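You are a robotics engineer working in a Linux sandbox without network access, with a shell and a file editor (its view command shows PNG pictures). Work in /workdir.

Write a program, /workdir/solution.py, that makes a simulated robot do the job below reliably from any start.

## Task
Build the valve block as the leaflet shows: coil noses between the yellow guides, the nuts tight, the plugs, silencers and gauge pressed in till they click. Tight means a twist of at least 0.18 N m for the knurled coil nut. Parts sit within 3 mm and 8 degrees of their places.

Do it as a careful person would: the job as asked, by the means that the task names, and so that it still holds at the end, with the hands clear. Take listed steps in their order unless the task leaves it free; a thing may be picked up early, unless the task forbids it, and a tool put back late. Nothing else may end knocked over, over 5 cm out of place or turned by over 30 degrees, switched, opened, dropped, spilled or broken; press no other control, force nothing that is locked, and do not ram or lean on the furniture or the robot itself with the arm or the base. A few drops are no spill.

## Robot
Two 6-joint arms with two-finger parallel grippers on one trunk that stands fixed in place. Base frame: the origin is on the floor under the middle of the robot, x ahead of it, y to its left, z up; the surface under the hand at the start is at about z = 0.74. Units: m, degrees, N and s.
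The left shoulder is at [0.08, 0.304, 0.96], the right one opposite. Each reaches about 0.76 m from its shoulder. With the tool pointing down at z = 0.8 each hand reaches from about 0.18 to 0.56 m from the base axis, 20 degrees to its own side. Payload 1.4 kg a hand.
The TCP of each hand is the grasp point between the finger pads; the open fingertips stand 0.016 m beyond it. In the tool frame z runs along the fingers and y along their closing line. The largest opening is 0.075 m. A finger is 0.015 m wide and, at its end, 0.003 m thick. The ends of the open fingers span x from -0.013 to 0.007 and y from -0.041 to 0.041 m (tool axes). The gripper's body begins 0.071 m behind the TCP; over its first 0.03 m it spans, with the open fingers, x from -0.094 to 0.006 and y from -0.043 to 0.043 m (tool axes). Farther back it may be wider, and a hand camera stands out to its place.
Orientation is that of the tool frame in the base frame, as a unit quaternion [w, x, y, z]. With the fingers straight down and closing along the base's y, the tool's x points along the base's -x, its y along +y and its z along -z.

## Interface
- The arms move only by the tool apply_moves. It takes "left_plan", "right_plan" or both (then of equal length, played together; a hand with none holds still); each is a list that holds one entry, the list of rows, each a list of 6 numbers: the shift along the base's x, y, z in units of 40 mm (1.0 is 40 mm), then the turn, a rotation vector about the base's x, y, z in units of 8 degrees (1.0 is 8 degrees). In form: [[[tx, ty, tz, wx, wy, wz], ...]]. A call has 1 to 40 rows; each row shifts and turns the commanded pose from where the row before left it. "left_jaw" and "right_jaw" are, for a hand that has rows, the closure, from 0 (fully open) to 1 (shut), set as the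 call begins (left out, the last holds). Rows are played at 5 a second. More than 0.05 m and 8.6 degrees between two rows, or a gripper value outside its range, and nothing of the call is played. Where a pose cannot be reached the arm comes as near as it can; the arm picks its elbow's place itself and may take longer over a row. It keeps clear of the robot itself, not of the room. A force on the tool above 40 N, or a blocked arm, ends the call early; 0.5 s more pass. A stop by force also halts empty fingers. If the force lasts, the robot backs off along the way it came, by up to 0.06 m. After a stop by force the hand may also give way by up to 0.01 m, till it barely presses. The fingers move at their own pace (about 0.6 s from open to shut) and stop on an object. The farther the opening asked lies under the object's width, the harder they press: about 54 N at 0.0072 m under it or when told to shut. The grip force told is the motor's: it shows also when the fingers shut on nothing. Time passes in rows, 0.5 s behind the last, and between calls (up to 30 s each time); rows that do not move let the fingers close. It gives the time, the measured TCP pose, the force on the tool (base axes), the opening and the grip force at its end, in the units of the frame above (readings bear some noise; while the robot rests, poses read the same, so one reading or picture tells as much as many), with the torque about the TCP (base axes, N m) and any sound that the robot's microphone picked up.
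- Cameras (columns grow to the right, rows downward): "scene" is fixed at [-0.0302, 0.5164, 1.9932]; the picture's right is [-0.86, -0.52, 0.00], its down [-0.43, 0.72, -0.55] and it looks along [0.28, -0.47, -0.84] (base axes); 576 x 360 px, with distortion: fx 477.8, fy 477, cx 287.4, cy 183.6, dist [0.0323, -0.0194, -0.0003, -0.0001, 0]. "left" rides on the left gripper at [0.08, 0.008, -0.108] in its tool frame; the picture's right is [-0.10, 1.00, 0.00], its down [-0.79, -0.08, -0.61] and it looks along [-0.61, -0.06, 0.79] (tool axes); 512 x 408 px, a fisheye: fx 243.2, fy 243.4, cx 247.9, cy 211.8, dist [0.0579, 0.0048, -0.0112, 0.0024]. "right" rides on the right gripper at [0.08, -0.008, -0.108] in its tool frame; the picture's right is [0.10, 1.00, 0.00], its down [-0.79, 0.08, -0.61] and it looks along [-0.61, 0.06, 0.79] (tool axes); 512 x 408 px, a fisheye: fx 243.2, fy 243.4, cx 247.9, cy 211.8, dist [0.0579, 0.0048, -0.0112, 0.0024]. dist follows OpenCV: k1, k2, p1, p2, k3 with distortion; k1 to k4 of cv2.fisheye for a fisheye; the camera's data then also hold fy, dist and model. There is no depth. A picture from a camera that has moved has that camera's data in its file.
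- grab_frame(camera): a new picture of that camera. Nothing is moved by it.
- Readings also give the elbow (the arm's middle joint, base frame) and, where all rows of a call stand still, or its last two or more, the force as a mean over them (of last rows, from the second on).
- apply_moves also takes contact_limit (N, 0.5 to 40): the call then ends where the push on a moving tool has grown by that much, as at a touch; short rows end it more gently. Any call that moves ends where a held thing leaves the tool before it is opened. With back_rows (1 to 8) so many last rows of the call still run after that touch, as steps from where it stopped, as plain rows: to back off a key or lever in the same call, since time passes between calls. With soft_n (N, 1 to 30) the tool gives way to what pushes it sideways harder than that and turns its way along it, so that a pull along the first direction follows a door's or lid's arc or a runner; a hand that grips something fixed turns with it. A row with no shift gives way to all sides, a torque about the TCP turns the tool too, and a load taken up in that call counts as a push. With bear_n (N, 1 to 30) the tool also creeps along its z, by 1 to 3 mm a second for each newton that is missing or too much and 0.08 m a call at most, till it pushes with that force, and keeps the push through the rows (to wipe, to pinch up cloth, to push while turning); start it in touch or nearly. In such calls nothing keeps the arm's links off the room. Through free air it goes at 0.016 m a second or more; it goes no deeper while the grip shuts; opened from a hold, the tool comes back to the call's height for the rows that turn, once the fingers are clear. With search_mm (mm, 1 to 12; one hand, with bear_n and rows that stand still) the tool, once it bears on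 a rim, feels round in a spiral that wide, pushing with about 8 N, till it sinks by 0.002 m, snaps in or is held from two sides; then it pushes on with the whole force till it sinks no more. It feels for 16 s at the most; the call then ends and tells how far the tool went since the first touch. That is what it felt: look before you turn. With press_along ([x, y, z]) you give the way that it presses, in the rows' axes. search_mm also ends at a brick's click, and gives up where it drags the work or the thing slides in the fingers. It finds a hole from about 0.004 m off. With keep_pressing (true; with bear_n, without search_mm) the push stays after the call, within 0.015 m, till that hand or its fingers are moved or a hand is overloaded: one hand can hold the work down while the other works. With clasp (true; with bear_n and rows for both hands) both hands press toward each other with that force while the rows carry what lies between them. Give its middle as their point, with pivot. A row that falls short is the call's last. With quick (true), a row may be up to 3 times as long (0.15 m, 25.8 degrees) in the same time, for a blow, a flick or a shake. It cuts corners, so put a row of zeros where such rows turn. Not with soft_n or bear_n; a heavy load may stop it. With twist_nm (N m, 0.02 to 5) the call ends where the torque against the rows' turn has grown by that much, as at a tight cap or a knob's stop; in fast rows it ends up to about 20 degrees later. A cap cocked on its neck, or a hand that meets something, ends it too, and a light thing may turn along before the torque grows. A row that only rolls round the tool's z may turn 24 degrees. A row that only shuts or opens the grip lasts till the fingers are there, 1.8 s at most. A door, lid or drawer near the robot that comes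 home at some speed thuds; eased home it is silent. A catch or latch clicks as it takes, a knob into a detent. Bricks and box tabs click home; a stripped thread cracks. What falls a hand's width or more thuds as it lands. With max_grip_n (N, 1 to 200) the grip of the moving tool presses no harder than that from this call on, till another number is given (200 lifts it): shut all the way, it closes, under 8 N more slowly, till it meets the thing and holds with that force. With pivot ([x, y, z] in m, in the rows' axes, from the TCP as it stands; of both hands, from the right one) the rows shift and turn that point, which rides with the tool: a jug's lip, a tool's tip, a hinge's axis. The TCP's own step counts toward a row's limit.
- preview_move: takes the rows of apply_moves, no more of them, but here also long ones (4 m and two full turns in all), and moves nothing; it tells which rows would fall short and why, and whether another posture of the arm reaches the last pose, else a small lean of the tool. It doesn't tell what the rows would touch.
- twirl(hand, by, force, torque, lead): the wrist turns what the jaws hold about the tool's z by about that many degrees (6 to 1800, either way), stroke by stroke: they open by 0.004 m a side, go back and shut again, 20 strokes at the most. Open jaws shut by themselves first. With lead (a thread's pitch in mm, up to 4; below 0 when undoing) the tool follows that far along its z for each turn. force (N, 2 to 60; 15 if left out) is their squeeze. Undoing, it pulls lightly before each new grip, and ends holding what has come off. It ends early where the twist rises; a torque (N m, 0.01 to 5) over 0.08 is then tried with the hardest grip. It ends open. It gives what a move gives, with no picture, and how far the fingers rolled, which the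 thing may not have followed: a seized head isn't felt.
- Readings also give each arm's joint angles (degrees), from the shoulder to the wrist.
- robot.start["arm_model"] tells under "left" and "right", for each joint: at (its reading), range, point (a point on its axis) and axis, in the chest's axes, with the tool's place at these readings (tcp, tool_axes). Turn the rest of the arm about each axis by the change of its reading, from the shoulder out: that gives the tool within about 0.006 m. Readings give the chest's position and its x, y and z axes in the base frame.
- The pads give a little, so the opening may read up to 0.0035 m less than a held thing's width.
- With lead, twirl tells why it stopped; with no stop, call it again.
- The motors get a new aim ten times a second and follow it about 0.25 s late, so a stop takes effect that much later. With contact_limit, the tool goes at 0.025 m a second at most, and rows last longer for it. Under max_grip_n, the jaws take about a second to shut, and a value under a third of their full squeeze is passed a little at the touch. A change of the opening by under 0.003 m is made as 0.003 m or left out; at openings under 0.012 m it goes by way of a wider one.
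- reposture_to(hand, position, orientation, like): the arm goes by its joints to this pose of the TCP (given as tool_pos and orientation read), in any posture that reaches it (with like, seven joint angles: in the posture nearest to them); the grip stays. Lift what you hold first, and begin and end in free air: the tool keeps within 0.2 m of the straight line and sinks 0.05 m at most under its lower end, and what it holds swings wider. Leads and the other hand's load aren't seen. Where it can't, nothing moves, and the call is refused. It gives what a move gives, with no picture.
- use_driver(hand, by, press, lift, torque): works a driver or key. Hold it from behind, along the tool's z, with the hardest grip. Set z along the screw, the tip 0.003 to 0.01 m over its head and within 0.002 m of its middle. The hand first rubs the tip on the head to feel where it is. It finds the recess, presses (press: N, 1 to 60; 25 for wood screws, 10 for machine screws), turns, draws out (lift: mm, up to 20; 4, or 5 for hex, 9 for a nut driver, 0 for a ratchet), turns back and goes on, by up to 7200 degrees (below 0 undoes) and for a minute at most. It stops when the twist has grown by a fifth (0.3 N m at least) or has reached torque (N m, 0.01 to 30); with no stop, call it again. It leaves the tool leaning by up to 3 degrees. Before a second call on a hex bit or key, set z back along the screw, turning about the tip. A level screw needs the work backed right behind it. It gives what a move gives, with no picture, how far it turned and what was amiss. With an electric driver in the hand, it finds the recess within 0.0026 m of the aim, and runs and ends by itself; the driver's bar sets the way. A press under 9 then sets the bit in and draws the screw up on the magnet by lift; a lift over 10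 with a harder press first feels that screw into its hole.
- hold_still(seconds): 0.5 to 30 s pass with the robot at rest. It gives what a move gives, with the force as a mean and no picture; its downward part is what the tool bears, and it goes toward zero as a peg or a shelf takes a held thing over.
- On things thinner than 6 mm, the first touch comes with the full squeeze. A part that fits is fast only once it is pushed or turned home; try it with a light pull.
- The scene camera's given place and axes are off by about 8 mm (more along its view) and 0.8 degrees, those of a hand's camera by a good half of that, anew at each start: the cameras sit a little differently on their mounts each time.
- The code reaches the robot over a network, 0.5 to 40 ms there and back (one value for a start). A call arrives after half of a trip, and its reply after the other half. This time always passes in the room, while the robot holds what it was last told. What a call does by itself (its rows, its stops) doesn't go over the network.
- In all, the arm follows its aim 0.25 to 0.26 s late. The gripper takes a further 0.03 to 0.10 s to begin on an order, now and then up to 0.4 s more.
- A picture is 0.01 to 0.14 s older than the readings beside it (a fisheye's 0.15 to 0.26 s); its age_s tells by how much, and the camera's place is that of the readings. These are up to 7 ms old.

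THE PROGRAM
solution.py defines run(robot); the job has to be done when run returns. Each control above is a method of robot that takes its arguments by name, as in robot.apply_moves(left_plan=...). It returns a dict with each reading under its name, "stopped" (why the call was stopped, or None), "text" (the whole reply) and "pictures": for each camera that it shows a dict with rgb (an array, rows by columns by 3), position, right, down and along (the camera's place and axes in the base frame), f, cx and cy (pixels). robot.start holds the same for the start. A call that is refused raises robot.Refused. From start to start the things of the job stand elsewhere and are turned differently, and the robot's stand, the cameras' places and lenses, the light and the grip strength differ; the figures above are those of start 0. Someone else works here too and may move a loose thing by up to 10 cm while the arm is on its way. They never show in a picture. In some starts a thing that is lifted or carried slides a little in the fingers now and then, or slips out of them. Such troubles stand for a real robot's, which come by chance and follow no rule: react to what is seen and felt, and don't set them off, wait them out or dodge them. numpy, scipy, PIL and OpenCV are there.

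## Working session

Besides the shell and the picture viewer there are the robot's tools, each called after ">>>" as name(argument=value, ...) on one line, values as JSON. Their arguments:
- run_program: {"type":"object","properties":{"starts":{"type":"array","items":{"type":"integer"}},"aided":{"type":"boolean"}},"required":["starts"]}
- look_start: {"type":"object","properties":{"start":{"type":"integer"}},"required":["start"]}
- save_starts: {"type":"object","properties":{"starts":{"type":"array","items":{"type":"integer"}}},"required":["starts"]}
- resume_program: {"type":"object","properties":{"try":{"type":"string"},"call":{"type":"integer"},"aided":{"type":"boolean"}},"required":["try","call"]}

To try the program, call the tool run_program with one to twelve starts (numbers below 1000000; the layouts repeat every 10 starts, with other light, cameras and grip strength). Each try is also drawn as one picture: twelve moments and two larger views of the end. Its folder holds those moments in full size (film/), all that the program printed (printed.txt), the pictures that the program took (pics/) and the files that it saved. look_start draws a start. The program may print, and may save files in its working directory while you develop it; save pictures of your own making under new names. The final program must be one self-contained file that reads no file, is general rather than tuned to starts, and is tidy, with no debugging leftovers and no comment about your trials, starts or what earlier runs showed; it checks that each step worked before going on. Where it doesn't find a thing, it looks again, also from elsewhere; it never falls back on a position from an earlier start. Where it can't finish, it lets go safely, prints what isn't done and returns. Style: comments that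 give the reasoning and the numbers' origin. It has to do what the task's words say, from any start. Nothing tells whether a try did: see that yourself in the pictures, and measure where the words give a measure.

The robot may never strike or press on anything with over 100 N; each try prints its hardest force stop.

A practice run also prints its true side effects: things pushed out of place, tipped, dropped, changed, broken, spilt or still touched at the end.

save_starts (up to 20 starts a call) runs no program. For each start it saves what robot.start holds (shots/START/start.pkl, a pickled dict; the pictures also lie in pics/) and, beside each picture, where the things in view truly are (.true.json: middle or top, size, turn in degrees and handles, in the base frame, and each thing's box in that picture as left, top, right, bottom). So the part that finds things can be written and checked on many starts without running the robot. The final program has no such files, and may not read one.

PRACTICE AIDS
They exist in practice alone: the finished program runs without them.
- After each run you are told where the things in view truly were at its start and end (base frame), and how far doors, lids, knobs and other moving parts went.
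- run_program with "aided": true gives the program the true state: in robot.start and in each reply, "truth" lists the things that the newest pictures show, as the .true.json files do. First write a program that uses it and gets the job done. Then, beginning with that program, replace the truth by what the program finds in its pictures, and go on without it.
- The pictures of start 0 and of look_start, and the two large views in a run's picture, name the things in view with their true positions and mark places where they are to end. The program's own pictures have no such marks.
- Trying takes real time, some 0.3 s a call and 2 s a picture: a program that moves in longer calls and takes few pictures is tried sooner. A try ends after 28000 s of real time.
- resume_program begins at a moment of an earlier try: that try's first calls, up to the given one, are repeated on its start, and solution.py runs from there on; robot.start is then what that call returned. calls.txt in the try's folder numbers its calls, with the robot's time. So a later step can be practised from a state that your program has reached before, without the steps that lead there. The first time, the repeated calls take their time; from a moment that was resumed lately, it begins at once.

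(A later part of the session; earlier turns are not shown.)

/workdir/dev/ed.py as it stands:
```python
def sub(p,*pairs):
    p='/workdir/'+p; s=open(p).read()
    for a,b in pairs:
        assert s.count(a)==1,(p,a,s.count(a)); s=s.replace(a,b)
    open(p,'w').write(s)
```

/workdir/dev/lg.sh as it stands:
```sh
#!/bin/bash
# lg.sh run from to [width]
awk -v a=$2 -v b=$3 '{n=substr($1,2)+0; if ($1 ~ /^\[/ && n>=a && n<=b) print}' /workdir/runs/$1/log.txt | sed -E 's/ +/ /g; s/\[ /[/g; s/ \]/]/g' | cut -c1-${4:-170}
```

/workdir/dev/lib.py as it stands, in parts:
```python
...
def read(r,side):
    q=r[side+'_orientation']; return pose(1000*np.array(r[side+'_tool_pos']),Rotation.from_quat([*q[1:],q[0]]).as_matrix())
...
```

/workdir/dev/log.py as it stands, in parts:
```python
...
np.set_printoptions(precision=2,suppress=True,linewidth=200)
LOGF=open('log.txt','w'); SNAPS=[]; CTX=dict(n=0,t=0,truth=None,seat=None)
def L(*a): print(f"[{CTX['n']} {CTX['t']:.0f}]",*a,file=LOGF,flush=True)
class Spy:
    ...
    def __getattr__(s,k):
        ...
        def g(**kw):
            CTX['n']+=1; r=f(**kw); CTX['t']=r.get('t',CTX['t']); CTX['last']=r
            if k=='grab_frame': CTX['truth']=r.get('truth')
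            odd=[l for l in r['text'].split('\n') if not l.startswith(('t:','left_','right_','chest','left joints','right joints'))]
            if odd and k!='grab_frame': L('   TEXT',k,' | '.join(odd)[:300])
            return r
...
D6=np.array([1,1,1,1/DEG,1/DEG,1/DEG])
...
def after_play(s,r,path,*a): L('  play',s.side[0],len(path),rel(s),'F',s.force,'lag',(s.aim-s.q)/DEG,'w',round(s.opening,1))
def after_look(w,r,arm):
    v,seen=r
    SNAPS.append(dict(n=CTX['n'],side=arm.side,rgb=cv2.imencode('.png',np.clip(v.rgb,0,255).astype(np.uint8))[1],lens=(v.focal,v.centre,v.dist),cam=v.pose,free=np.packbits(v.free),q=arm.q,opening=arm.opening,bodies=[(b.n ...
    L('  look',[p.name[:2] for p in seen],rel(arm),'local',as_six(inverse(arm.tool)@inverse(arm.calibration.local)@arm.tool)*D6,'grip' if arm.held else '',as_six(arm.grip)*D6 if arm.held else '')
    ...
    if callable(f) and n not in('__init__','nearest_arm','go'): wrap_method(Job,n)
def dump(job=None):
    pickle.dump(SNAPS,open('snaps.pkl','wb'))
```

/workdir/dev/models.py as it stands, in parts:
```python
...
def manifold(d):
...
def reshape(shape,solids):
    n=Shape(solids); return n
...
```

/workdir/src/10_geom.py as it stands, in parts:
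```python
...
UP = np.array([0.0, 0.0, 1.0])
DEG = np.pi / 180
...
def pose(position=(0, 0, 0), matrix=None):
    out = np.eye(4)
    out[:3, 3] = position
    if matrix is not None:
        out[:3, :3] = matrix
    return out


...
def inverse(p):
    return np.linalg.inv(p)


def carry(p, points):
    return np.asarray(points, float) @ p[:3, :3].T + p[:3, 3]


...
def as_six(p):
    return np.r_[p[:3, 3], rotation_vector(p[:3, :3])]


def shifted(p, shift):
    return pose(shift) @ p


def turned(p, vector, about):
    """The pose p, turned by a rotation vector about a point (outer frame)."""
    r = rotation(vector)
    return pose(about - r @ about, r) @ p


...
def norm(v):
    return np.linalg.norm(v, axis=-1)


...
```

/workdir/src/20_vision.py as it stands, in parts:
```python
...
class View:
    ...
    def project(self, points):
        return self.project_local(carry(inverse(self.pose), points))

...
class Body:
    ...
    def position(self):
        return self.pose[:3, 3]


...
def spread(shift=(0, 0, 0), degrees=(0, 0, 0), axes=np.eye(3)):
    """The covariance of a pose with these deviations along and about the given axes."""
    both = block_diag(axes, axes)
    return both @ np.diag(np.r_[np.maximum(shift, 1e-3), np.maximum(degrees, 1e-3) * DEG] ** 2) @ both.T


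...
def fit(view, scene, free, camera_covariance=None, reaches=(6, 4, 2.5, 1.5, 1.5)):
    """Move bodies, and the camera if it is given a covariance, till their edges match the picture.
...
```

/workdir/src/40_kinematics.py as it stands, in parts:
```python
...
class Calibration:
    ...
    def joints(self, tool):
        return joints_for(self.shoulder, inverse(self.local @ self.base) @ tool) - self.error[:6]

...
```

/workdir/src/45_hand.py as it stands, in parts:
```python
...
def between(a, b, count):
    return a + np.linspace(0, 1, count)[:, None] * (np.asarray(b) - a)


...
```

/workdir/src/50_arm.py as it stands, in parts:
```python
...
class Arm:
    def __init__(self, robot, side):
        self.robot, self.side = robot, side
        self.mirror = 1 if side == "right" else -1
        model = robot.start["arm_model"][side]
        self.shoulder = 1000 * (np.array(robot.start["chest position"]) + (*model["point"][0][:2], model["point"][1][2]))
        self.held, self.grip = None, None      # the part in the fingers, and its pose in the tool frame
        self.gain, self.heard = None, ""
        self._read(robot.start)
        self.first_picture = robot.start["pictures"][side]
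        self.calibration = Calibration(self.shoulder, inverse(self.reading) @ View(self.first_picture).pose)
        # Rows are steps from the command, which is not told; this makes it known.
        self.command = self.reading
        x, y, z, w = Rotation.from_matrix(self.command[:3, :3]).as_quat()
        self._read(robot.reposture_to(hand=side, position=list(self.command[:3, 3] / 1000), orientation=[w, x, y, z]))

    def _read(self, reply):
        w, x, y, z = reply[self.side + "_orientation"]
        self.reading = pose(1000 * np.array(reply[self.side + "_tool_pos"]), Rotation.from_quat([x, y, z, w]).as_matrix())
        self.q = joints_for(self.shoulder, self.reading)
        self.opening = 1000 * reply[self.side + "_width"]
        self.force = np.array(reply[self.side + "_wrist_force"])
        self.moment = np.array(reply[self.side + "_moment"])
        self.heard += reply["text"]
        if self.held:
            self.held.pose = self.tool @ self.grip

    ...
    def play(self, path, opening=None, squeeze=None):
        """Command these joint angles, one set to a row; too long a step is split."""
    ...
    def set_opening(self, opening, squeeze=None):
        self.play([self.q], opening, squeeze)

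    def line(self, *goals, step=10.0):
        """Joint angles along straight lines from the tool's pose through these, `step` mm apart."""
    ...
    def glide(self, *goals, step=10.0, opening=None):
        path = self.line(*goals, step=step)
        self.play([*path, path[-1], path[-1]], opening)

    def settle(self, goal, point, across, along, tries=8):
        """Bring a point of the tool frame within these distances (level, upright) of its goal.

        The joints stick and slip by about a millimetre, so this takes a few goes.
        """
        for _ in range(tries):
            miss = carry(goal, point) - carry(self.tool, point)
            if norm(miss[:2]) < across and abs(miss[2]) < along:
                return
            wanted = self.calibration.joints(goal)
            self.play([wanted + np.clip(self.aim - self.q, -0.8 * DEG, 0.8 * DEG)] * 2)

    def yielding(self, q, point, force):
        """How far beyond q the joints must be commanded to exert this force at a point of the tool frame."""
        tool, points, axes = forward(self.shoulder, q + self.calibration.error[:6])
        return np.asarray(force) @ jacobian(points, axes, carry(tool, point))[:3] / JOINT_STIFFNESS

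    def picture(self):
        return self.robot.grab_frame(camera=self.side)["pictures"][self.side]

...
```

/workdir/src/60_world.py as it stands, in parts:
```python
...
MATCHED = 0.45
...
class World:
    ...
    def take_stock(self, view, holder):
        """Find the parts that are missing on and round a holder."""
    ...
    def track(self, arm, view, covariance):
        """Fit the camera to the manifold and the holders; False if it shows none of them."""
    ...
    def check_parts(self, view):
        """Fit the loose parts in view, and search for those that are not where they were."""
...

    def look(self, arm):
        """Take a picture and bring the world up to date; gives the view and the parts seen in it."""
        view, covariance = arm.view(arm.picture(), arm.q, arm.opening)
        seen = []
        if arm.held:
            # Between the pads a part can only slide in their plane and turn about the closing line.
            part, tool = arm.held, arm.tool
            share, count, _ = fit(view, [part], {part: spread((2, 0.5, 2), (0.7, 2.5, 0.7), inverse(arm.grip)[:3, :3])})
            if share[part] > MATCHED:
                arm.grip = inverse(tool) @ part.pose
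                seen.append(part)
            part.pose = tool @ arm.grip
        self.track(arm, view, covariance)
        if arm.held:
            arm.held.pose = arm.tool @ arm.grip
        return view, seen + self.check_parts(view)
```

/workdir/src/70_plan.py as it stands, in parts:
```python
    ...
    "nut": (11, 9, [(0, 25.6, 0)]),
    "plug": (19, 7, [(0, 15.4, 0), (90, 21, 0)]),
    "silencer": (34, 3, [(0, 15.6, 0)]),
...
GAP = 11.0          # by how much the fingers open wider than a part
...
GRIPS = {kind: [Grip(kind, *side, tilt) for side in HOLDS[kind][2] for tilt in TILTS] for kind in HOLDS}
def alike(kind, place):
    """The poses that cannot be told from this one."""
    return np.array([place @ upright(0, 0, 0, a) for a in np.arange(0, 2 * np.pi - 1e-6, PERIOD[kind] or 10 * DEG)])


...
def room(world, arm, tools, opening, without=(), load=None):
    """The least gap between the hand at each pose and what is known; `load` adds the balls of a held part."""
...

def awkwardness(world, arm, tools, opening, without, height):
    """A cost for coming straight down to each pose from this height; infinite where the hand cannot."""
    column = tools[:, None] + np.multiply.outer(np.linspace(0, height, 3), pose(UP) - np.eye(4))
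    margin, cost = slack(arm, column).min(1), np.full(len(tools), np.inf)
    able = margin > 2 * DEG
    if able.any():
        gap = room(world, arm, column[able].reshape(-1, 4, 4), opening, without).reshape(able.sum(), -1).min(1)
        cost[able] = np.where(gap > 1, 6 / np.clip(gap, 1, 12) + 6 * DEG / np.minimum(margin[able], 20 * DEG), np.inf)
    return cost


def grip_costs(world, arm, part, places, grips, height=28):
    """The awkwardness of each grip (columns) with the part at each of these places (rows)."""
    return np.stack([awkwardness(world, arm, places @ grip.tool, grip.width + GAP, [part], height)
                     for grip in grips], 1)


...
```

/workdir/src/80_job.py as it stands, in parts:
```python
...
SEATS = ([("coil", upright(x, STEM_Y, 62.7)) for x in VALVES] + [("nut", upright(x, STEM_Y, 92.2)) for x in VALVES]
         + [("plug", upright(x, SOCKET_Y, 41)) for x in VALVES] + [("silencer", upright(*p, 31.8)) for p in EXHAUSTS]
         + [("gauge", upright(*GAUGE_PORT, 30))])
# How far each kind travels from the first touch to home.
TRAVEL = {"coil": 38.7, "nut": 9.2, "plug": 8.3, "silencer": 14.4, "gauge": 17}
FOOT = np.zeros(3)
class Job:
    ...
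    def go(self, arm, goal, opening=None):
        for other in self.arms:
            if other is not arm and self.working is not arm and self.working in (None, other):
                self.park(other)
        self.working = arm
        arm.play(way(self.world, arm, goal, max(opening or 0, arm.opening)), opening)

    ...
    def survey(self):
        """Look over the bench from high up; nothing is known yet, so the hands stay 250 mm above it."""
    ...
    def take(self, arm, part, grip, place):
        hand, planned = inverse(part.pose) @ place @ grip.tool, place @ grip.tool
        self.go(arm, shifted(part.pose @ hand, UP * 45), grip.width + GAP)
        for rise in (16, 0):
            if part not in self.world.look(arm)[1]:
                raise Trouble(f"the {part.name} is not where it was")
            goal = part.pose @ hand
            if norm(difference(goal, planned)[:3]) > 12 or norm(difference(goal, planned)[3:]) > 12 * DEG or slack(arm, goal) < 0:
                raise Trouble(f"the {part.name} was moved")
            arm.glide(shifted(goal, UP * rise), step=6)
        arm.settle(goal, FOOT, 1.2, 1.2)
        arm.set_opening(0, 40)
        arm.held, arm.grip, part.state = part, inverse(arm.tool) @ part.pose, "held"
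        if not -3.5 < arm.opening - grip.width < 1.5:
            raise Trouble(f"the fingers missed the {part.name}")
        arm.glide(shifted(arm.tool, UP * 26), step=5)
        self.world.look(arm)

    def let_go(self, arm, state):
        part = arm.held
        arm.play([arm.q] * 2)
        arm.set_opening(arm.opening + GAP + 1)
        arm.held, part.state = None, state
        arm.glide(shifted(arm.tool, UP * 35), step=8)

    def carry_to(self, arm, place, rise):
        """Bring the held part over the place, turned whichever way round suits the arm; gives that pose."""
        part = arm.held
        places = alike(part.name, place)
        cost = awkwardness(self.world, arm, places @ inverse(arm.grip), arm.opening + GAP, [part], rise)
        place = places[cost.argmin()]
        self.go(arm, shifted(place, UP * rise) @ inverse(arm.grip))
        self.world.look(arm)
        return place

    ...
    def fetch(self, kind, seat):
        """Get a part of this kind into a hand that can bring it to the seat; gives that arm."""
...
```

```bash
cd /workdir && python3 dev/sv.py 009_start16 3 1 22 29 31 raw 22 29 31; dev/lg.sh 009_start12 19 160 150 | grep -v 'play r 2 ' | head -120
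```

```text
[19 63] play r 12 tool [436.01 -438.8 823.55] F [-0.5 -0.1 0.9] lag [-0.15 0.37 0.02 -0.27 -0.2 0.18] w 26.0
[20 63] look ['pl', 'pl', 'si', 'si', 'ga'] tool [435.9 -438.77 821.33] local [-0.05 0.37 -1.24 0.08 -0.15 -0.06] 
[21 66] play r 7 tool [435.97 -440.4 795.42] F [-0.1 0.1 1.2] lag [-0.09 0.31 0.34 -0.62 -0.22 0.23] w 26.0
[22 66] look ['pl', 'pl', 'si', 'si', 'ga'] tool [436.02 -440.41 794.94] local [-0.1 0.41 -1.05 0.12 -0.15 -0.07] 
[23 68] play r 6 tool [436.52 -440.19 779.6] F [0.2 -0.1 1.] lag [0.01 0.61 -0.17 -0.03 -0.21 0.25] w 26.0
[28 73] play r 1 tool [435.97 -439.76 775.21] F [1.6 -1.3 0.6] lag [-0.02 0.02 -0.1 0.11 -0.1 -0.03] w 15.6
[29 75] play r 8 tool [428.07 -437.33 788.27] F [-0.7 -1. -4.6] lag [0.02 -1.36 -0.96 0.36 0.28 -0.29] w 15.6
[30 75] look ['pl'] tool [428.07 -437.33 788.27] local [-0.21 0.18 -1.72 0.1 -0.24 -0.06] grip [2.47 -0.26 24.76 -179.33 0.2 13.69]
[30 75] carry_to right [367.49 -219.86 781.] 20.3
[31 84] play r 18 tool [366.55 -220.28 828.73] F [-0.1 -0.1 0.2] lag [0. 0.2 0.4 -0.71 0.38 -0.47] w 15.4
[32 84] look ['pl', 'pl', 'pl', 'si', 'si'] tool [364.67 -222.1 829.28] local [0.13 0.66 -0.24 0.13 0.24 -0.12] grip [2.58 -0.15 24.74 -179.26 0.26 12
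[33 86] play r 7 foot [2.56 1.6 12.73] lean [-0.22 -0.44] yaw -0.2 F [-1.3 -0.6 0.5] lag [-0.06 0.42 -0.24 -0.53 0.4 -0.23] w 15.4
[34 86] look ['pl', 'pl', 'pl', 'si', 'si'] foot [2.32 1.4 12.55] lean [0.06 -0.69] yaw -0.2 local [0.1 0.57 -0.33 0.01 0.24 -0.06] grip [2.54 -0.1 24
[41 93] play r 1 foot [1.11 -0.58 11.41] lean [-0.2 -0.03] yaw 0.2 F [1.4 -0.3 0.4] lag [-0.14 0.05 -0.19 0.03 -0.02 -0.02] w 15.4
[42 93] look ['pl', 'pl', 'pl', 'si', 'si', 'ga'] foot [1.13 -0.51 11.25] lean [-0.53 -0.02] yaw 0.1 local [0.06 0.62 -0.28 -0. 0.22 -0.11] grip [2.49
[51 103] play r 7 foot [-0.28 0.71 6.35] lean [0.04 0.01] yaw -0.1 F [-2.2 0.3 2.] lag [0.22 0.81 0.46 -1.23 -0.2 0.11] w 15.4
[52 103] look ['pl', 'pl', 'pl', 'si', 'si', 'ga'] foot [-0.06 -0.74 6.35] lean [-0.06 0.04] yaw 0.1 local [-0.23 -0.26 -0.14 0.03 0.22 0.05] grip [2.
[53 105] play r 3 foot [0.28 -0.81 5.94] lean [0.06 0.04] yaw 0.1 F [0.1 0.2 6.4] lag [-0.04 1.59 0.69 -0.4 -0.19 -0.05] w 15.4
[54 105] look ['pl', 'pl', 'pl', 'si', 'si', 'ga'] foot [-0.18 -0.77 6.19] lean [-0.02 0.05] yaw 0.2 local [0.02 -0.18 0.14 0.08 0.25 0.09] grip [2.27
[55 107] play r 3 foot [-0.18 -0.77 6.19] lean [-0.02 0.04] yaw 0.3 F [1.6 0.2 10.3] lag [-0.01 2.14 1.38 -0.82 -0.35 0.09] w 15.4
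[56 108] play r 3 foot [-1.42 -0.34 4.28] lean [0.44 0.06] yaw 0.3 F [0.1 -0.7 9.9] lag [0.06 2.74 1.34 -0.04 -0.35 0.05] w 15.4
[57 108] look ['pl', 'pl', 'pl', 'si', 'si', 'ga'] foot [-1.83 -0.37 4.47] lean [0.3 0.05] yaw 0.2 local [0.22 -0.11 0.41 0.08 0.27 0.08] grip [2.2 -0
[58 110] play r 3 foot [-2.15 -0.38 1.97] lean [0.53 0.05] yaw 0.2 F [0.4 -0.1 12.3] lag [-0.02 3.26 1.81 -0.15 -0.47 -0.04] w 15.4
[59 111] TEXT apply_moves heard: snap
[59 111] play r 3 foot [-2.29 -0.32 -2.22] lean [0.76 -0.06] yaw 0.2 F [0.9 0.3 15.6] lag [-0.08 3.7 2.07 0.17 -0.43 -0.09] w 15.4
[60 111] look ['pl', 'pl', 'pl', 'si', 'si', 'ga'] foot [-1.98 -0.31 -0.96] lean [1.69 0.09] yaw 0.2 local [0.31 -0.11 0.6 0.12 0.29 0.01] grip [2.33 
[61 113] play r 3 foot [-1.62 -0.82 -1.78] lean [2.03 0.21] yaw 0.3 F [-0.5 -0.8 20.3] lag [-0.1 5. 2.42 -0.29 -0.67 -0.] w 15.4
[62 115] play r 3 foot [-0.09 -0.44 -2.69] lean [1.92 0.2] yaw 0.3 F [2.2 -0.1 22.7] lag [0.01 5.49 3.07 -0.69 -0.78 -0.03] w 15.4
[63 115] look ['pl', 'pl', 'pl', 'si', 'si', 'ga'] foot [-1.7 -0.27 -0.56] lean [2.48 0.22] yaw 0.2 local [1.3 0.33 1.75 0.11 0.49 -0.05] grip [2.63 -
[64 116] play r 3 foot [-0.54 -0. -1.56] lean [2.49 -0.02] yaw 0.3 F [0.3 0.4 26.] lag [-0.15 6.09 3.49 -0.85 -0.6 -0.05] w 15.4
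[64 116] let_go right home
[66 119] play r 1 foot [-3.43 -0. 2.45] lean [3.06 0.12] yaw 0.2 F [-0.5 1. -0.5] lag [-0.05 -0.08 0.07 -0.28 0.17 -0.03] w 27.4
[67 120] play r 7 tool [366.79 -220.3 840.69] F [-0.3 0.4 -0.2] lag [-0.01 0.04 -0.57 0.3 -0.07 0.1] w 27.4
[68 120] look ['pl', 'pl', 'si', 'si'] tool [364.31 -220.44 837.34] local [-1.21 0.34 -0.78 0.06 0.07 0.01] 
[68 120] FINAL plug [-3.12 -0.17 -1.58 0.17 3.24 1.24] 0.8888888888888888
[68 120] fetch plug [425.35 -223.91 781.]
[68 120] take right plug w15.4 tilt10 [406.38 -366.01 750.83]
[69 125] play r 13 tool [402.92 -363.14 823.57] F [-1.7 1. 0.1] lag [-0.07 0.48 -0.26 -0.52 -0.18 0.07] w 27.4
[70 125] look ['pl', 'pl', 'si', 'si', 'ga'] tool [401.98 -361.31 823.66] local [-1.15 0.75 -0.55 0.07 -0.09 0.06] 
[71 128] play r 8 tool [402.75 -362.55 795.65] F [1. -0.2 1.] lag [-0.03 0.41 0.11 -0.25 -0.15 0.26] w 27.4
[72 128] look ['pl', 'si', 'ga', 'pl'] tool [403.21 -362.69 795.89] local [-0.61 0.19 -0.36 0.07 -0.04 0.01] 
[73 133] play r 6 tool [402.23 -364.24 779.72] F [-1.6 -0.1 0.6] lag [0.17 0.34 0.19 -0.45 -0.17 0.65] w 27.4
[75 136] play r 1 tool [402.55 -363.94 776.62] F [1.1 0.4 -1.] lag [0.09 0.01 -0.16 0.21 0.14 0.01] w 15.9
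[76 138] play r 8 tool [391.39 -362.11 792.42] F [0. -0.9 -4.7] lag [0.01 -1.13 -1.01 -0.25 0.29 0.03] w 15.9
[77 138] look ['pl', 'si', 'si', 'ga'] tool [391.18 -362.79 791.87] local [-0.92 1.03 -0.86 0.01 -0.05 0.01] grip [4.69 -0.22 23.66 -179.22 0.44 15.67
[77 138] carry_to right [425.35 -223.91 781.] 20.3
[78 149] play r 14 tool [424.78 -225.11 829.18] F [0.8 -0.5 0.8] lag [0.09 0.8 -0.31 -0.28 0.19 -0.06] w 15.0
[79 149] look ['pl', 'si', 'pl'] tool [425.67 -227.02 828.88] local [-0.32 1.18 -0.89 -0.04 -0.03 -0.07] grip [4.34 -0.16 22.84 -179.17 0.4 16.16]
[80 155] play r 7 foot [0.15 0.66 15.16] lean [-0.09 -0.25] yaw 0.0 F [0.4 -0.9 1.3] lag [-0.02 0.34 0.45 -0.93 0.21 0.05] w 15.0
[81 155] look ['pl', 'pl', 'si', 'si'] foot [0.22 0.81 15.17] lean [-0.12 -0.17] yaw 0.0 local [-0.31 1.35 -0.86 0.04 -0. -0.06] grip [4.43 -0.11 22.8
[89 166] play r 1 foot [0.14 0.2 12.35] lean [-0.13 0.07] yaw -0.1 F [1.1 0.2 -0.8] lag [-0. 0. -0.08 0.05 0.12 -0.11] w 15.0
[90 166] look ['pl', 'pl', 'si', 'si'] foot [0.81 -0.91 12.38] lean [0.36 0.17] yaw 0.1 local [-0.7 0.44 -1.1 0.13 -0.04 0.09] grip [4.56 -0.14 22.4 -
[93 172] play r 5 foot [0.12 -0.09 9.4] lean [0.24 0.19] yaw -0.1 F [0. 0. 0.1] lag [-0.1 0.6 -0.18 -0.14 -0.21 0.] w 15.0
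[94 172] look ['pl', 'pl', 'si', 'si'] foot [0.42 -0.71 9.57] lean [-0. 0.21] yaw -0.0 local [-0.88 -0.06 -0.85 0.17 -0.03 0.13] grip [4.59 -0.15 22.5
[95 181] TEXT apply_moves the right tool went since the first touch: [0.0009, -0.0001, -0.0062] | heard: snap | stopped in row 3 (right hand): it sank
[95 181] searched foot [-1.43 -0.43 0.16] lean [0.56 0.21] yaw 0.1 [1.6 0.2 -0.2]
[96 181] look ['pl', 'pl', 'si'] foot [-1.76 -0.21 -0.04] lean [0.5 0.22] yaw -0.0 local [-0.74 0.13 -0.88 0.19 -0.02 0.07] grip [4.5 -0.13 22.69 -179
[97 187] held foot [-1.85 -0.22 -0.14] lean [0.5 0.23] yaw -0.1 [0.5 0.2 2.1]
[97 187] let_go right home
[99 189] play r 1 foot [-1.75 -0.4 -0.24] lean [0.5 0.22] yaw -0.0 F [0.4 0.1 0.6] lag [-0.04 -0. -0.02 0.02 -0. 0.08] w 26.9
[100 191] play r 7 tool [425.69 -223.94 830.96] F [0.7 0.1 -1.8] lag [-0. -0.81 -0.71 1.05 0.01 -0.01] w 26.9
[102 192] look ['pl', 'si', 'si'] tool [425.98 -224.22 830.48] local [-0.43 0.46 -0.85 0.16 0.01 0.03] 
[102 192] FINAL plug [-1.73 -0.09 -0.12 -0.21 0.53 0.46] 0.9074074074074074
[102 192] fetch silencer [546.23 -191.16 771.8]
[102 192] take right silencer w15.6 tilt10 [456.95 -345.4 750.4]
[103 199] play r 11 tool [458.71 -348.37 833.62] F [-1.3 0.9 0.8] lag [0.04 0.09 0.19 0.01 0.17 0.23] w 26.9
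[104 199] look ['si', 'si', 'pl'] tool [458.33 -347.26 834.36] local [-0.74 -0.26 -0.32 0.04 -0.18 0.05] 
[105 205] play r 8 tool [457.56 -345.33 806.03] F [-0.7 -0.7 -0.3] lag [0.15 0.08 0.51 -0.48 -0.35 0.39] w 26.9
[106 205] look ['pl', 'si', 'si'] tool [457.46 -347.22 806.3] local [0.08 1.14 -0.07 -0.11 -0.07 -0.19] 
[107 208] play r 6 tool [457.68 -346.6 790.83] F [0.2 -1. 1.2] lag [0.09 0.19 0.55 -0.75 0.08 0.27] w 26.9
[109 210] play r 1 tool [457.19 -345.98 787.6] F [0.1 -0.5 0.4] lag [0.14 0.06 -0.05 0.01 -0.24 0.01] w 14.7
[110 212] play r 8 tool [455.99 -346.01 808.62] F [0.2 0.6 -0.6] lag [-0.03 -0.76 0.06 0.11 0.17 -0.02] w 14.7
[111 212] look ['si', 'pl'] tool [455.94 -344.89 808.6] local [-0.45 0.38 -0.05 -0.11 -0.12 -0.05] grip [5.7 0.04 36.43 -57.94 -159.57 5.57]
[111 212] carry_to right [546.23 -191.16 771.8] 26.4
[112 222] play r 19 tool [544.11 -190.6 838.16] F [-0.7 -0.6 -0.2] lag [0.18 0.59 -0.45 -0.12 -0.52 0.11] w 14.7
[113 222] look [] tool [543.19 -192.55 837.12] local [0.36 1.86 -1.01 -0.19 -0.11 -0.12] grip [5.7 0.04 36.43 -57.94 -159.57 5.57]
[114 227] play r 6 foot [1.02 0.21 21.03] lean [-0.18 -0.46] yaw -0.1 F [-0.5 -0.1 1.] lag [0.17 0.24 0.34 -0.3 -0.4 -0.01] w 14.7
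[115 227] look ['si'] foot [1.15 0.13 21.03] lean [-0.16 -0.48] yaw -0.1 local [0.46 1.85 -1.03 -0.17 -0.14 -0.05] grip [5.7 0.04 36.43 -57.94 -159.57
[123 237] play r 1 foot [2.54 -1.34 17.99] lean [-0.23 0.01] yaw -0.2 F [7.8 2.6 0.3] lag [0.19 -0.51 1.34 -0.73 0.06 -0.06] w 14.7
[124 237] look ['si'] foot [1.73 0.25 17.59] lean [-0.16 0.02] yaw -0.1 local [-0.64 1.19 -1.01 -0.19 -0.19 0.03] grip [5.7 0.04 36.43 -57.94 -159.57 
[133 249] play r 7 foot [1.28 0.92 9.87] lean [-0.35 -0.16] yaw -0.1 F [1.1 1.2 2.2] lag [-0.01 0.28 0.25 -0.17 -0.21 -0.17] w 14.7
[134 249] look ['si'] foot [1.8 0.42 10.16] lean [-0.42 -0.11] yaw -0.1 local [-0.19 1.3 -0.9 -0.19 -0.1 0.01] grip [5.7 0.04 36.43 -57.94 -159.57 5.5
[135 252] play r 3 foot [1.52 -0.03 8.78] lean [-0.28 -0.04] yaw -0.1 F [-0.9 -0.8 6.] lag [0.03 1.94 1.39 -0.26 -0.28 0.02] w 14.7
[136 252] look ['si'] foot [1.79 0.37 10.07] lean [-0.38 -0.08] yaw -0.1 local [-0.18 1.08 -0.03 -0.11 -0.06 0.03] grip [5.7 0.04 36.43 -57.94 -159.57
[137 256] play r 3 foot [1.92 0.5 9.37] lean [-0.27 -0.12] yaw -0.1 F [0.9 0.2 9.5] lag [0.01 2.92 2.22 -0.42 -0.51 0.01] w 14.7
[138 257] play r 3 foot [1.52 0.54 8.79] lean [-0.11 -0.04] yaw 0.1 F [1. -0.2 12.4] lag [-0.03 4.02 2.67 -0.47 -0.59 0.12] w 14.7
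[139 257] look ['si'] foot [1.77 0.45 10.05] lean [-0.25 -0.11] yaw 0.0 local [0.02 1.2 0.77 -0.01 -0. -0.04] grip [5.7 0.04 36.43 -57.94 -159.57 5.57
[140 261] play r 3 foot [1.47 0.9 9.23] lean [-0.29 -0.22] yaw 0.0 F [2.6 0.7 15.1] lag [-0.02 5.43 2.44 0.11 -0.84 0.] w 14.7
[141 262] play r 3 foot [1.27 0.99 8.53] lean [-0.29 -0.22] yaw 0.0 F [2.3 0.4 18.9] lag [-0.02 6.35 3.23 -0.05 -0.93 0.] w 14.7
[142 262] look ['si'] foot [1.76 0.47 10.03] lean [-0.43 -0.17] yaw 0.0 local [0.55 1.44 1.7 0.03 0.12 -0.04] grip [5.7 0.04 36.43 -57.94 -159.57 5.57
[143 266] play r 3 foot [1.48 0.06 9.03] lean [-0.43 -0.18] yaw 0.0 F [-0.3 0. 20.9] lag [0.04 7.46 3.57 0.12 -1.08 0.06] w 14.7
[144 267] play r 3 foot [1.31 -0.39 8.35] lean [-0.28 -0.1] yaw 0.0 F [-1.6 -1.4 24.2] lag [0.03 8.17 4.81 -0.41 -1.2 0.05] w 14.7
[145 267] look ['si'] foot [1.74 0.49 10.] lean [-0.42 -0.17] yaw 0.0 local [0.43 0.9 2.83 0.14 0.17 -0.05] grip [5.7 0.04 36.43 -57.94 -159.57 5.57]
[146 270] play r 3 foot [0.18 0.32 7.93] lean [0.19 -0.14] yaw -0.0 F [0.1 -0.6 27.3] lag [0.02 8.79 5.81 -0.96 -1.46 0.02] w 14.7
[146 270] let_go right home
[148 273] play r 1 foot [3.49 1.12 14.48] lean [-0.42 -0.54] yaw 0.0 F [-2.7 0. -0.7] lag [0.02 -0.5 0.82 -0.42 -0.07 0.05] w 26.9
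[149 275] play r 7 tool [550.27 -189.67 857.93] F [-1.5 0. 0.1] lag [0.01 -0.27 0.47 0.06 0.03 -0.01] w 26.9
[150 275] look ['si'] tool [549.01 -189.78 852.43] local [-0.95 1.48 -1.71 -0.12 -0.13 -0.] 
[150 275] FINAL silencer [4.79 1.52 19. 0.21 -0.14 0.03] 0.1839080459770115
[150 275] fetch silencer [549.02 -151.26 771.8]
[150 275] take right silencer w15.6 tilt15 [427.4 -294.76 749.99]
[151 282] play r 24 tool [425.2 -296.56 829.24] F [1.9 -0.9 0.2] lag [-0.03 -0.73 0.49 -0.51 0.32 -0.16] w 26.9
[152 282] look [] tool [426.11 -294.24 830.4] local [0.95 -1.29 -0.55 0.09 0.27 0.02] 
[152 282] Traceback (most recent call last):
```

View /workdir/dev/m.png

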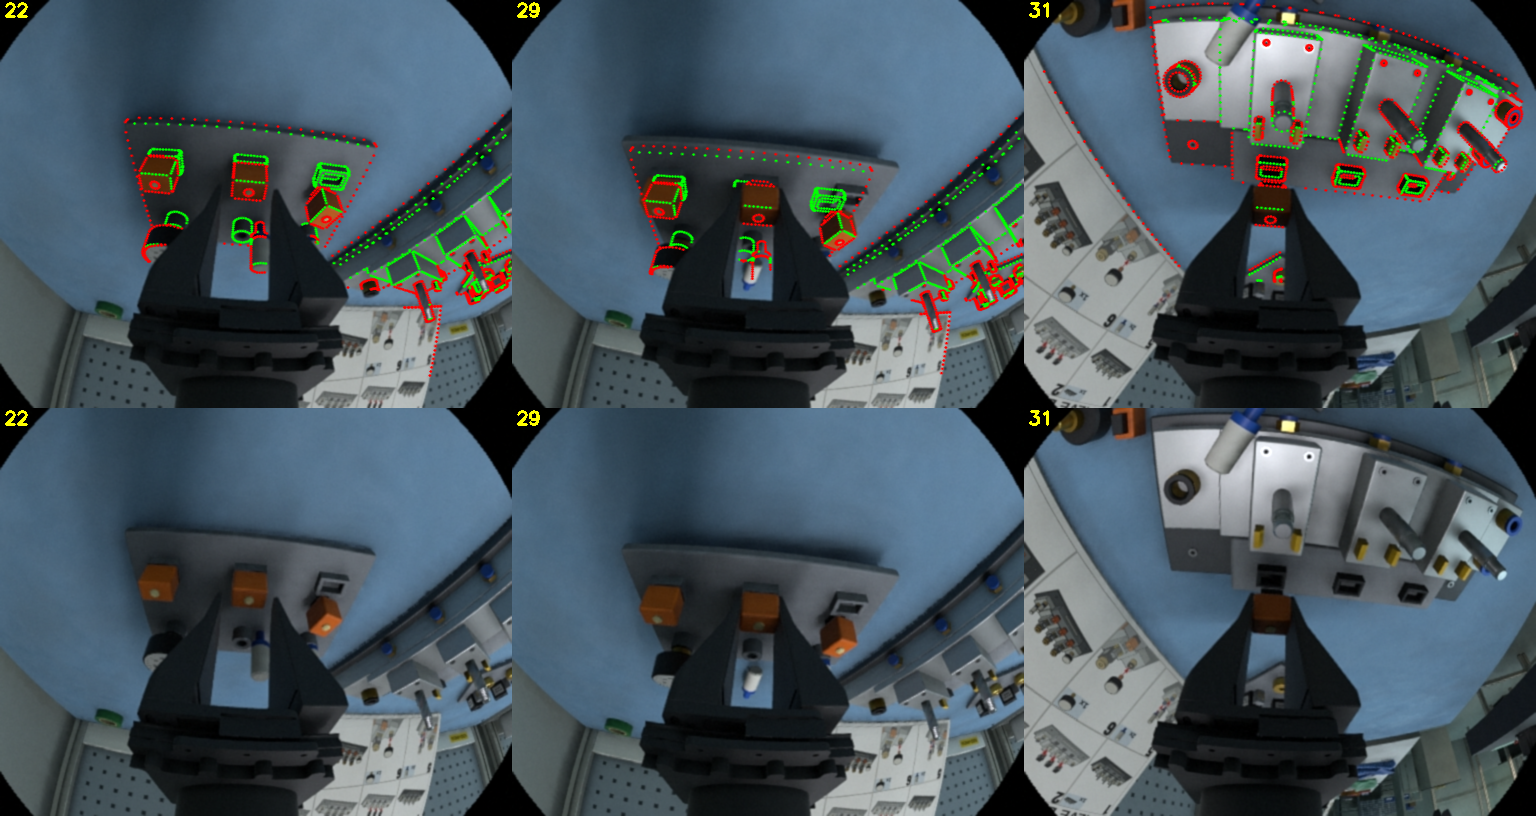

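```bash
cd /workdir && python3 dev/sv.py 009_start12 4 5 crop=210,120,310,260 22 42 96 102 raw 22 42 96 102
```

```text
(no output)
```

View /workdir/dev/m.png

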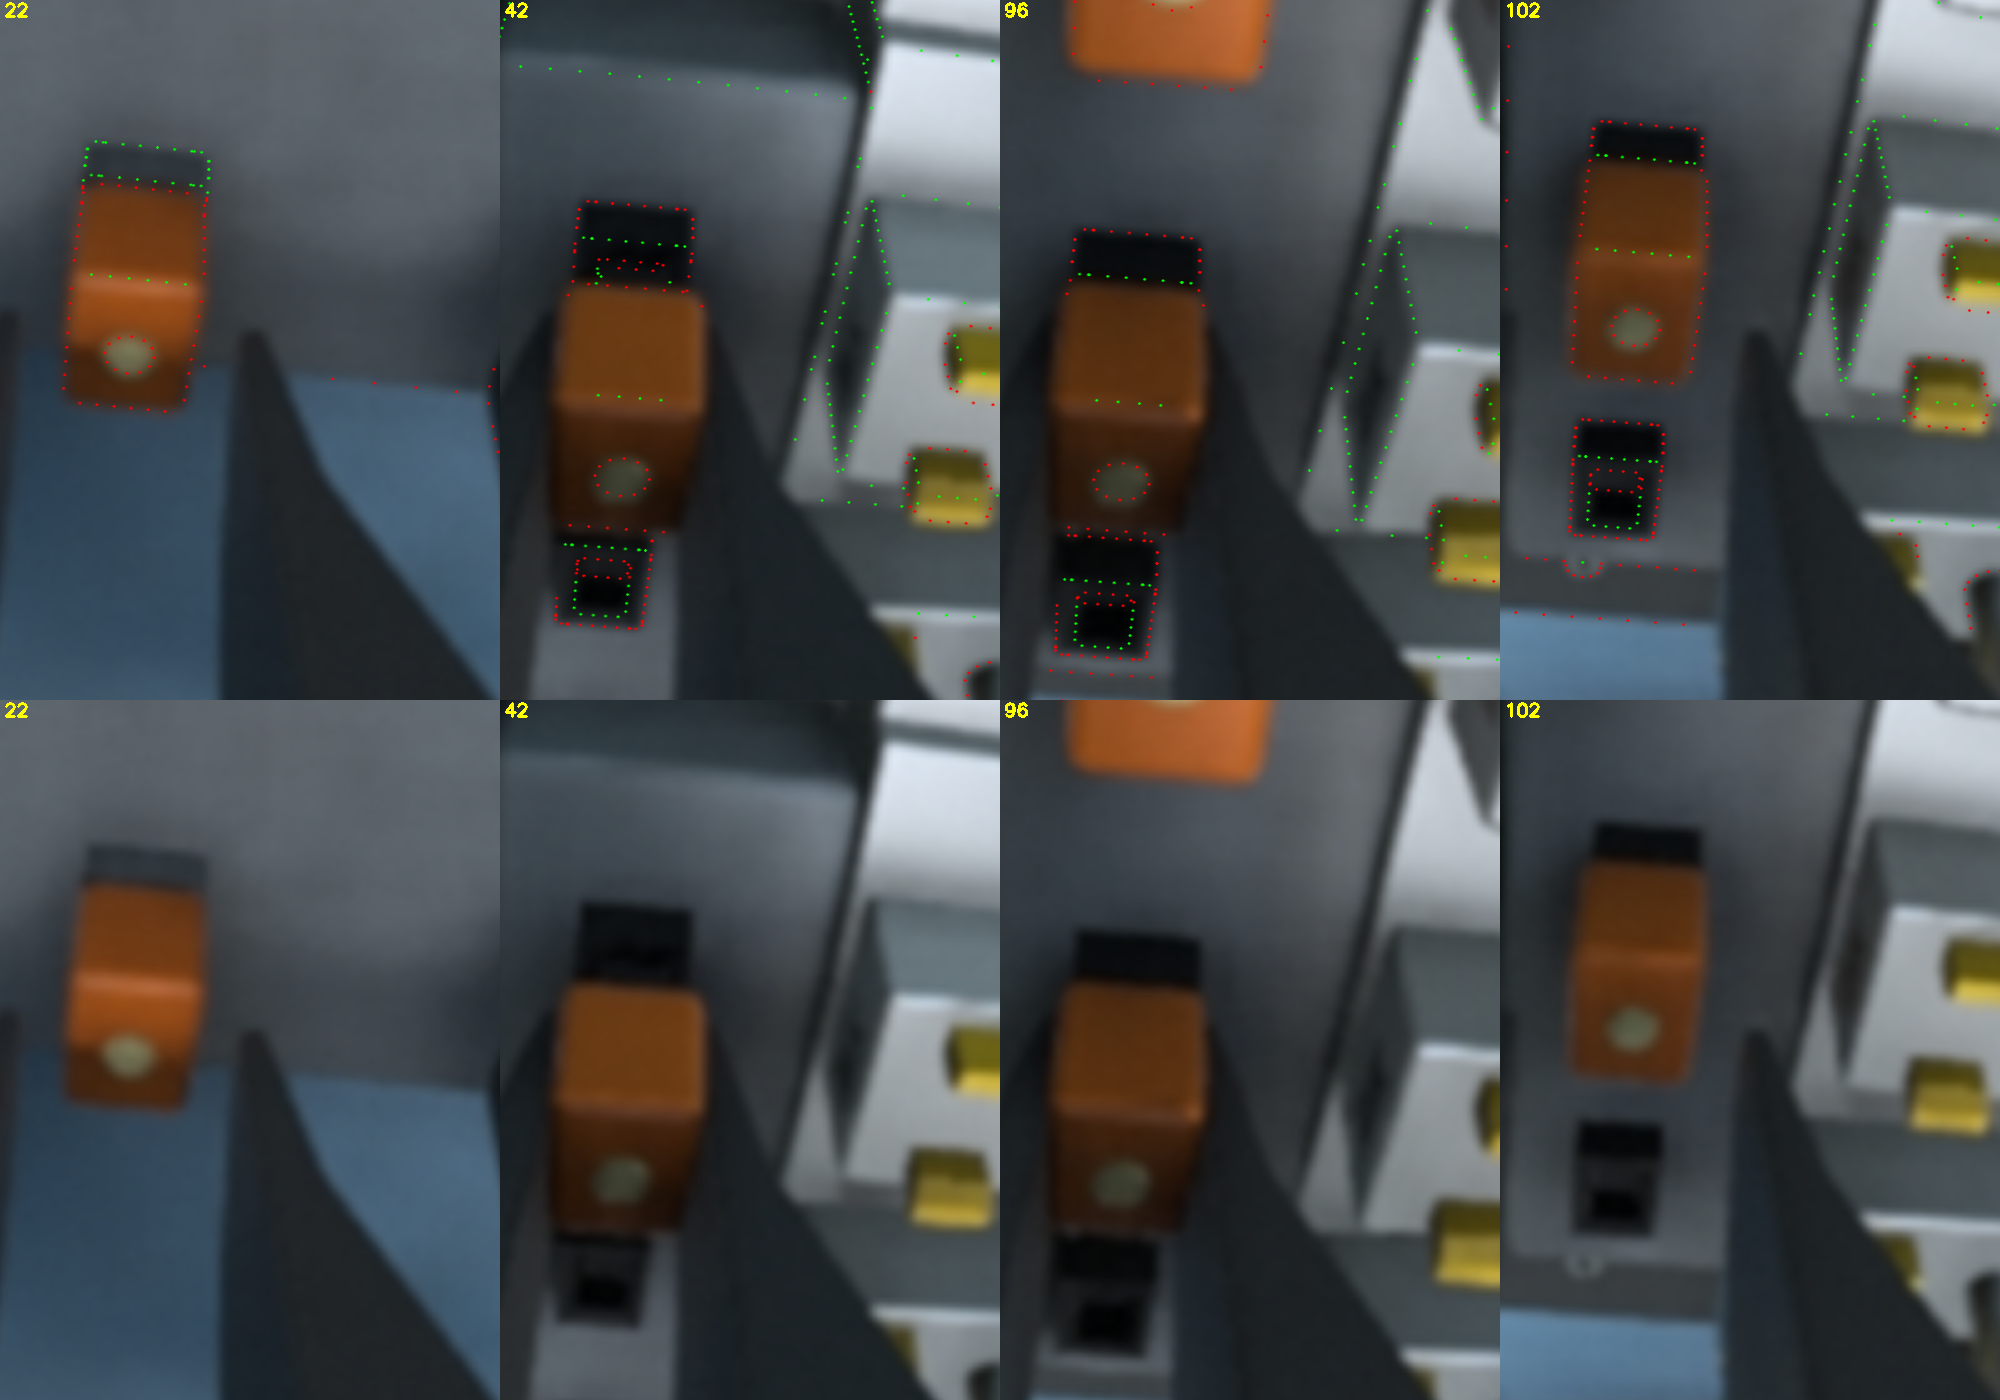

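```bash
cd /workdir && python3 - <<'E'
import sys; sys.path.insert(0,'dev')
from ed import sub
sub('src/70_plan.py',('"plug": (19, 7,','"plug": (22.5, 7,'),
('''def awkwardness(world, arm, tools, opening, without, height):''','''def awkwardness(world, arm, tools, width, without, height):'''),
('''        gap = room(world, arm, column[able].reshape(-1, 4, 4), opening, without).reshape(able.sum(), -1).min(1)
''','''        gap = room(world, arm, column[able].reshape(-1, 4, 4), width + GAP, without).reshape(able.sum(), -1).min(1)
        gap = np.minimum(gap, room(world, arm, tools[able], width, without))
'''),("grip.width + GAP, [part], height)","grip.width, [part], height)"))
sub('src/50_arm.py',('''        # Rows are steps from the command, which is not told; this makes it known.
        self.command = self.reading
        x, y, z, w = Rotation.from_matrix(self.command[:3, :3]).as_quat()
        self._read(robot.reposture_to(hand=side, position=list(self.command[:3, 3] / 1000), orientation=[w, x, y, z]))
''','''        self.rebase()

    def rebase(self):
        """Rows are steps from the command, which is not told; sending the arm to where it is makes it known."""
        self.command = self.reading
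        x, y, z, w = Rotation.from_matrix(self.command[:3, :3]).as_quat()
        self._read(self.robot.reposture_to(hand=self.side, position=list(self.command[:3, 3] / 1000),
                                           orientation=[w, x, y, z], like=self.joint_angles))
        self.adrift = False
'''),
('''        self.heard += reply["text"]
''','''        self.joint_angles = reply[self.side + "_joint angles"]
        self.heard += " ".join(line for line in reply["text"].splitlines() if line.startswith("heard"))
'''),
('''    def yielding(''','''    def feel_in(self, force, reach):
        """Let the robot feel for the hole under the held part and push it in with this force."""
        down = -UP @ (self.calibration.local @ self.calibration.base)[:3, :3]
        self._read(self.robot.apply_moves(**{self.side + "_plan": [[[0] * 6] * 3]}, bear_n=force, search_mm=reach,
                                          press_along=down.tolist()))
        # The robot takes the push off again, but not exactly.
        self.command, self.adrift = self.reading, True

    def yielding('''),
("def settle(self, goal, point, across, along, tries=8):","def settle(self, goal, point, across, along, tries=5):"))
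s=open('src/60_world.py').read()
a=s.index('    def look(')
s=s[:a]+'''    def check_grip(self, arm, view, fresh):
        """See how the held part lies between the pads; False if it does not show there.

        It can only slide in their plane and turn about the closing line.  One picture tells
        little along the line of sight, so a `fresh` grip keeps the height that the part had
        where it stood, and an older one is kept unless the part has clearly slid.
        """
        part, tool = arm.held, arm.tool
        axes = part.pose[:3, :3].T @ np.c_[np.cross(tool[:3, 1], UP), tool[:3, 1], UP]
        start, scene, best = part.pose, self.scene(), (0, part.pose)
        for across, down in ((0, 0), (0, 4), (4, 0), (-4, 0), (0, -4), (0, 8), (5, 5), (-5, 5), (0, 12)):
            part.pose = shifted(start, across * np.cross(tool[:3, 1], UP) - down * UP)
            looseness = spread((2, 0.7, 0.3 if fresh and not (across or down) else 2), (0.7, 2, 1.5), axes)
            share, _, _ = fit(view, scene, {part: looseness}, None, (4, 3, 2, 1.5))
            best = max(best, (share[part], part.pose), key=lambda entry: entry[0])
            if best[0] > 0.6:
                break
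        corners = [view.project(carry(place, part.shape.corners)) for place in (start, best[1])]
        if best[0] > MATCHED and (fresh or norm(corners[0] - corners[1]).max() > 1.5):
            arm.grip = inverse(tool) @ best[1]
        part.pose = tool @ arm.grip
        return best[0] > MATCHED

    def look(self, arm, fresh=False):
        """Take a picture and bring the world up to date; gives the view and the parts seen in it."""
        view, covariance = arm.view(arm.picture(), arm.q, arm.opening)
        self.track(arm, view, covariance)
        if not arm.held:
            return view, self.check_parts(view)
        arm.held.pose = arm.tool @ arm.grip
        return view, [arm.held] * self.check_grip(arm, view, fresh)
'''
s=s.replace("return best[0] > MATCHED\n\n    def look","return bool(best[0] > MATCHED)\n\n    def look")
open('src/60_world.py','w').write(s)
sub('src/80_job.py',('''        arm.glide(shifted(arm.tool, UP * 26), step=5)
        self.world.look(arm)
''','''        arm.glide(shifted(arm.tool, UP * 26), step=5)
        self.world.look(arm, fresh=True)
'''),('''        arm.play([arm.q] * 2)
        arm.set_opening(arm.opening + GAP + 1)
        arm.held, part.state = None, state
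        arm.glide(shifted(arm.tool, UP * 35), step=8)
''','''        arm.set_opening(arm.opening + GAP + 1)
        arm.held, part.state = None, state
        self.withdraw(arm)

    def withdraw(self, arm):
        arm.glide(shifted(arm.tool, UP * 35), step=8)
        if arm.adrift:
            arm.rebase()
'''),("arm.opening + GAP, [part], rise)","arm.opening + 1, [part], rise)"),
('"plug": 8.3, "silencer": 14.4, "gauge": 17}','"plug": 7, "silencer": 14.4, "gauge": 17}\nPUSH = {"coil": 8, "nut": 6, "plug": 28, "silencer": 28, "gauge": 28}'))
open('src/80_job.py','a').write('''
    # ----- fitting

    def insert(self, arm, seat):
        """Set the held part on its stem or in its port and push it as far as it goes; gives how high it stays."""
        part = arm.held
        touch = TRAVEL[part.name]
        seat = self.carry_to(arm, seat, touch + 12)

        def above(rise):
            return shifted(seat, UP * rise) @ inverse(arm.grip)

        arm.glide(above(touch + 3), step=3)
        self.world.look(arm)
        arm.settle(above(touch + 2.5), arm.grip[:3, 3], 0.8, 2)
        arm.feel_in(PUSH[part.name], 4)
        self.world.look(arm)
        return carry(inverse(seat), part.position)[2]

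    def strokes(self, nut):
        """The arm, and its hand's poses, for the longest clockwise stroke round a nut."""
        best = (-np.inf, None, None)
        for arm, grip in itertools.product(self.arms, GRIPS["nut"]):
            tools = alike("nut", pose(nut.position))[::-1] @ grip.tool
            able = np.isfinite(awkwardness(self.world, arm, tools, grip.width, [nut], 8))
            for first in np.flatnonzero(able & ~np.roll(able, 1)):
                count = np.roll(able, -first).argmin()
                merit = count * np.cos(grip.tilt) * (1.3 if arm is self.working else 1)
                best = max(best, (merit, arm, np.roll(tools, -first, 0)[:count]), key=lambda entry: entry[0])
        return best[1:]
''')
E
cat > dev/x5.py <<'E'
def screw(job,arm,seat):
    W=job.world; nut=arm.held
    # first stroke while still holding
    T=arm.tool; c=seat[:3,3]; tools=np.array([turned(T,-UP*a*DEG,c) for a in range(8,160,8)]); ok=np.isfinite(awkwardness(W,arm,tools,25.6,[nut],8)); n=np.r_[ok,False].argmin(); L('first stroke',n*8)
    if n:
        q=arm.calibration.joints(tools[:n]); arm.play([x+arm.yielding(x,FOOT,-3*UP) for x in q]); L('M',arm.moment); W.look(arm); arm.play([arm.q]*2)
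    job.let_go(arm,'home'); nut.pose=pose(np.r_[c[:2],nut.position[2]])
    arm,tools=job.strokes(nut); L('stroke',arm.side,len(tools)*10-10,np.degrees(np.arccos(-tools[0][2,2])))
    job.go(arm,shifted(tools[0],UP*25),25.6+GAP); W.look(arm); arm.glide(tools[0],step=6); z0=nut.position[2]; total=0
    for k in range(40):
        q=arm.calibration.joints(np.array([shifted(t,UP*(nut.position[2]-z0)) for t in tools]))
        arm.play([arm.aim,*q[1:],q[-1]],0,15); total+=len(tools)*10-10
        M=arm.moment[2]+np.cross(arm.tool[:3,3]-c,arm.force)[2]/1000; L('total',total,'M',arm.moment,round(M,2))
        if M>0.2 or (arm.aim-arm.q)[5]>1.3*DEG:
            for sq in(15,25,40,54):
                arm.play([arm.q],25.6+GAP); arm.play(q[::-1][:4]); arm.play([arm.aim],0,sq)
                for x in between(q[-4],q[-1],9)[1:]:
                    arm.play([x,x]); L('   sq',sq,'M',arm.moment,round(arm.moment[2]+np.cross(arm.tool[:3,3]-c,arm.force)[2]/1000,2))
            arm.play([arm.q],25.6+GAP); break
        arm.play([arm.aim,*q[::-1][1:],q[0]],25.6+GAP)
        if k%2==0:
            fit(W.look(arm)[0],W.scene(),{nut:spread((.2,.2,3),(.5,.5,0))}); L('nut z',nut.position[2]-c[2])
    job.withdraw(arm)
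def run(robot):
    job=Job(Spy(robot))
    try:
        job.survey(); job.take_stock(); L('stock',[p.name[:2] for p in job.world.scene()])
        for i in(6,9,11,1,4):
            kind,seat=SEATS[i]; seat=job.world.manifold.pose@seat; W=job.world
            arm=job.fetch(kind,seat); CTX['seat']=seat; part=arm.held; L('HEIGHT',job.insert(arm,seat))
            if kind=='nut': screw(job,arm,seat)
            else: job.let_go(arm,'home')
            CTX['seat']=None
            share,count,_=fit(W.look(job.working)[0],W.scene(),{part:spread((1,1,3),(1,1,3))}); L('FINAL',part.name,as_six(inverse(seat)@part.pose)*D6,share[part])
    except Exception: L(traceback.format_exc()); print(traceback.format_exc()[-200:])
    dump()
E
python3 - <<'E'
import sys; sys.path.insert(0,'/workdir/dev')
from ed import sub
sub('dev/log.py',("CTX['n']+=1; r=f(**kw);","CTX['n']+=1; t0=time.time(); r=f(**kw); WALL[k]=WALL.get(k,np.zeros(2))+(1,time.time()-t0);"),("LOGF=open","WALL={}; T0=time.time(); LOGF=open"),
("def dump(job=None):","def dump(job=None):\n    L('WALL',round(time.time()-T0),WALL,'cpu',time.process_time())"),
("def after_look(w,r,arm):","def after_look(w,r,arm,*a):"),
("SNAPS.append(dict(n=CTX['n'],","SNAPS.append(dict(n=CTX['n'],grip=arm.grip if arm.held else None,"))
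E
python3 dev/build.py log.py x5.py
```

```text
1668 lines
```

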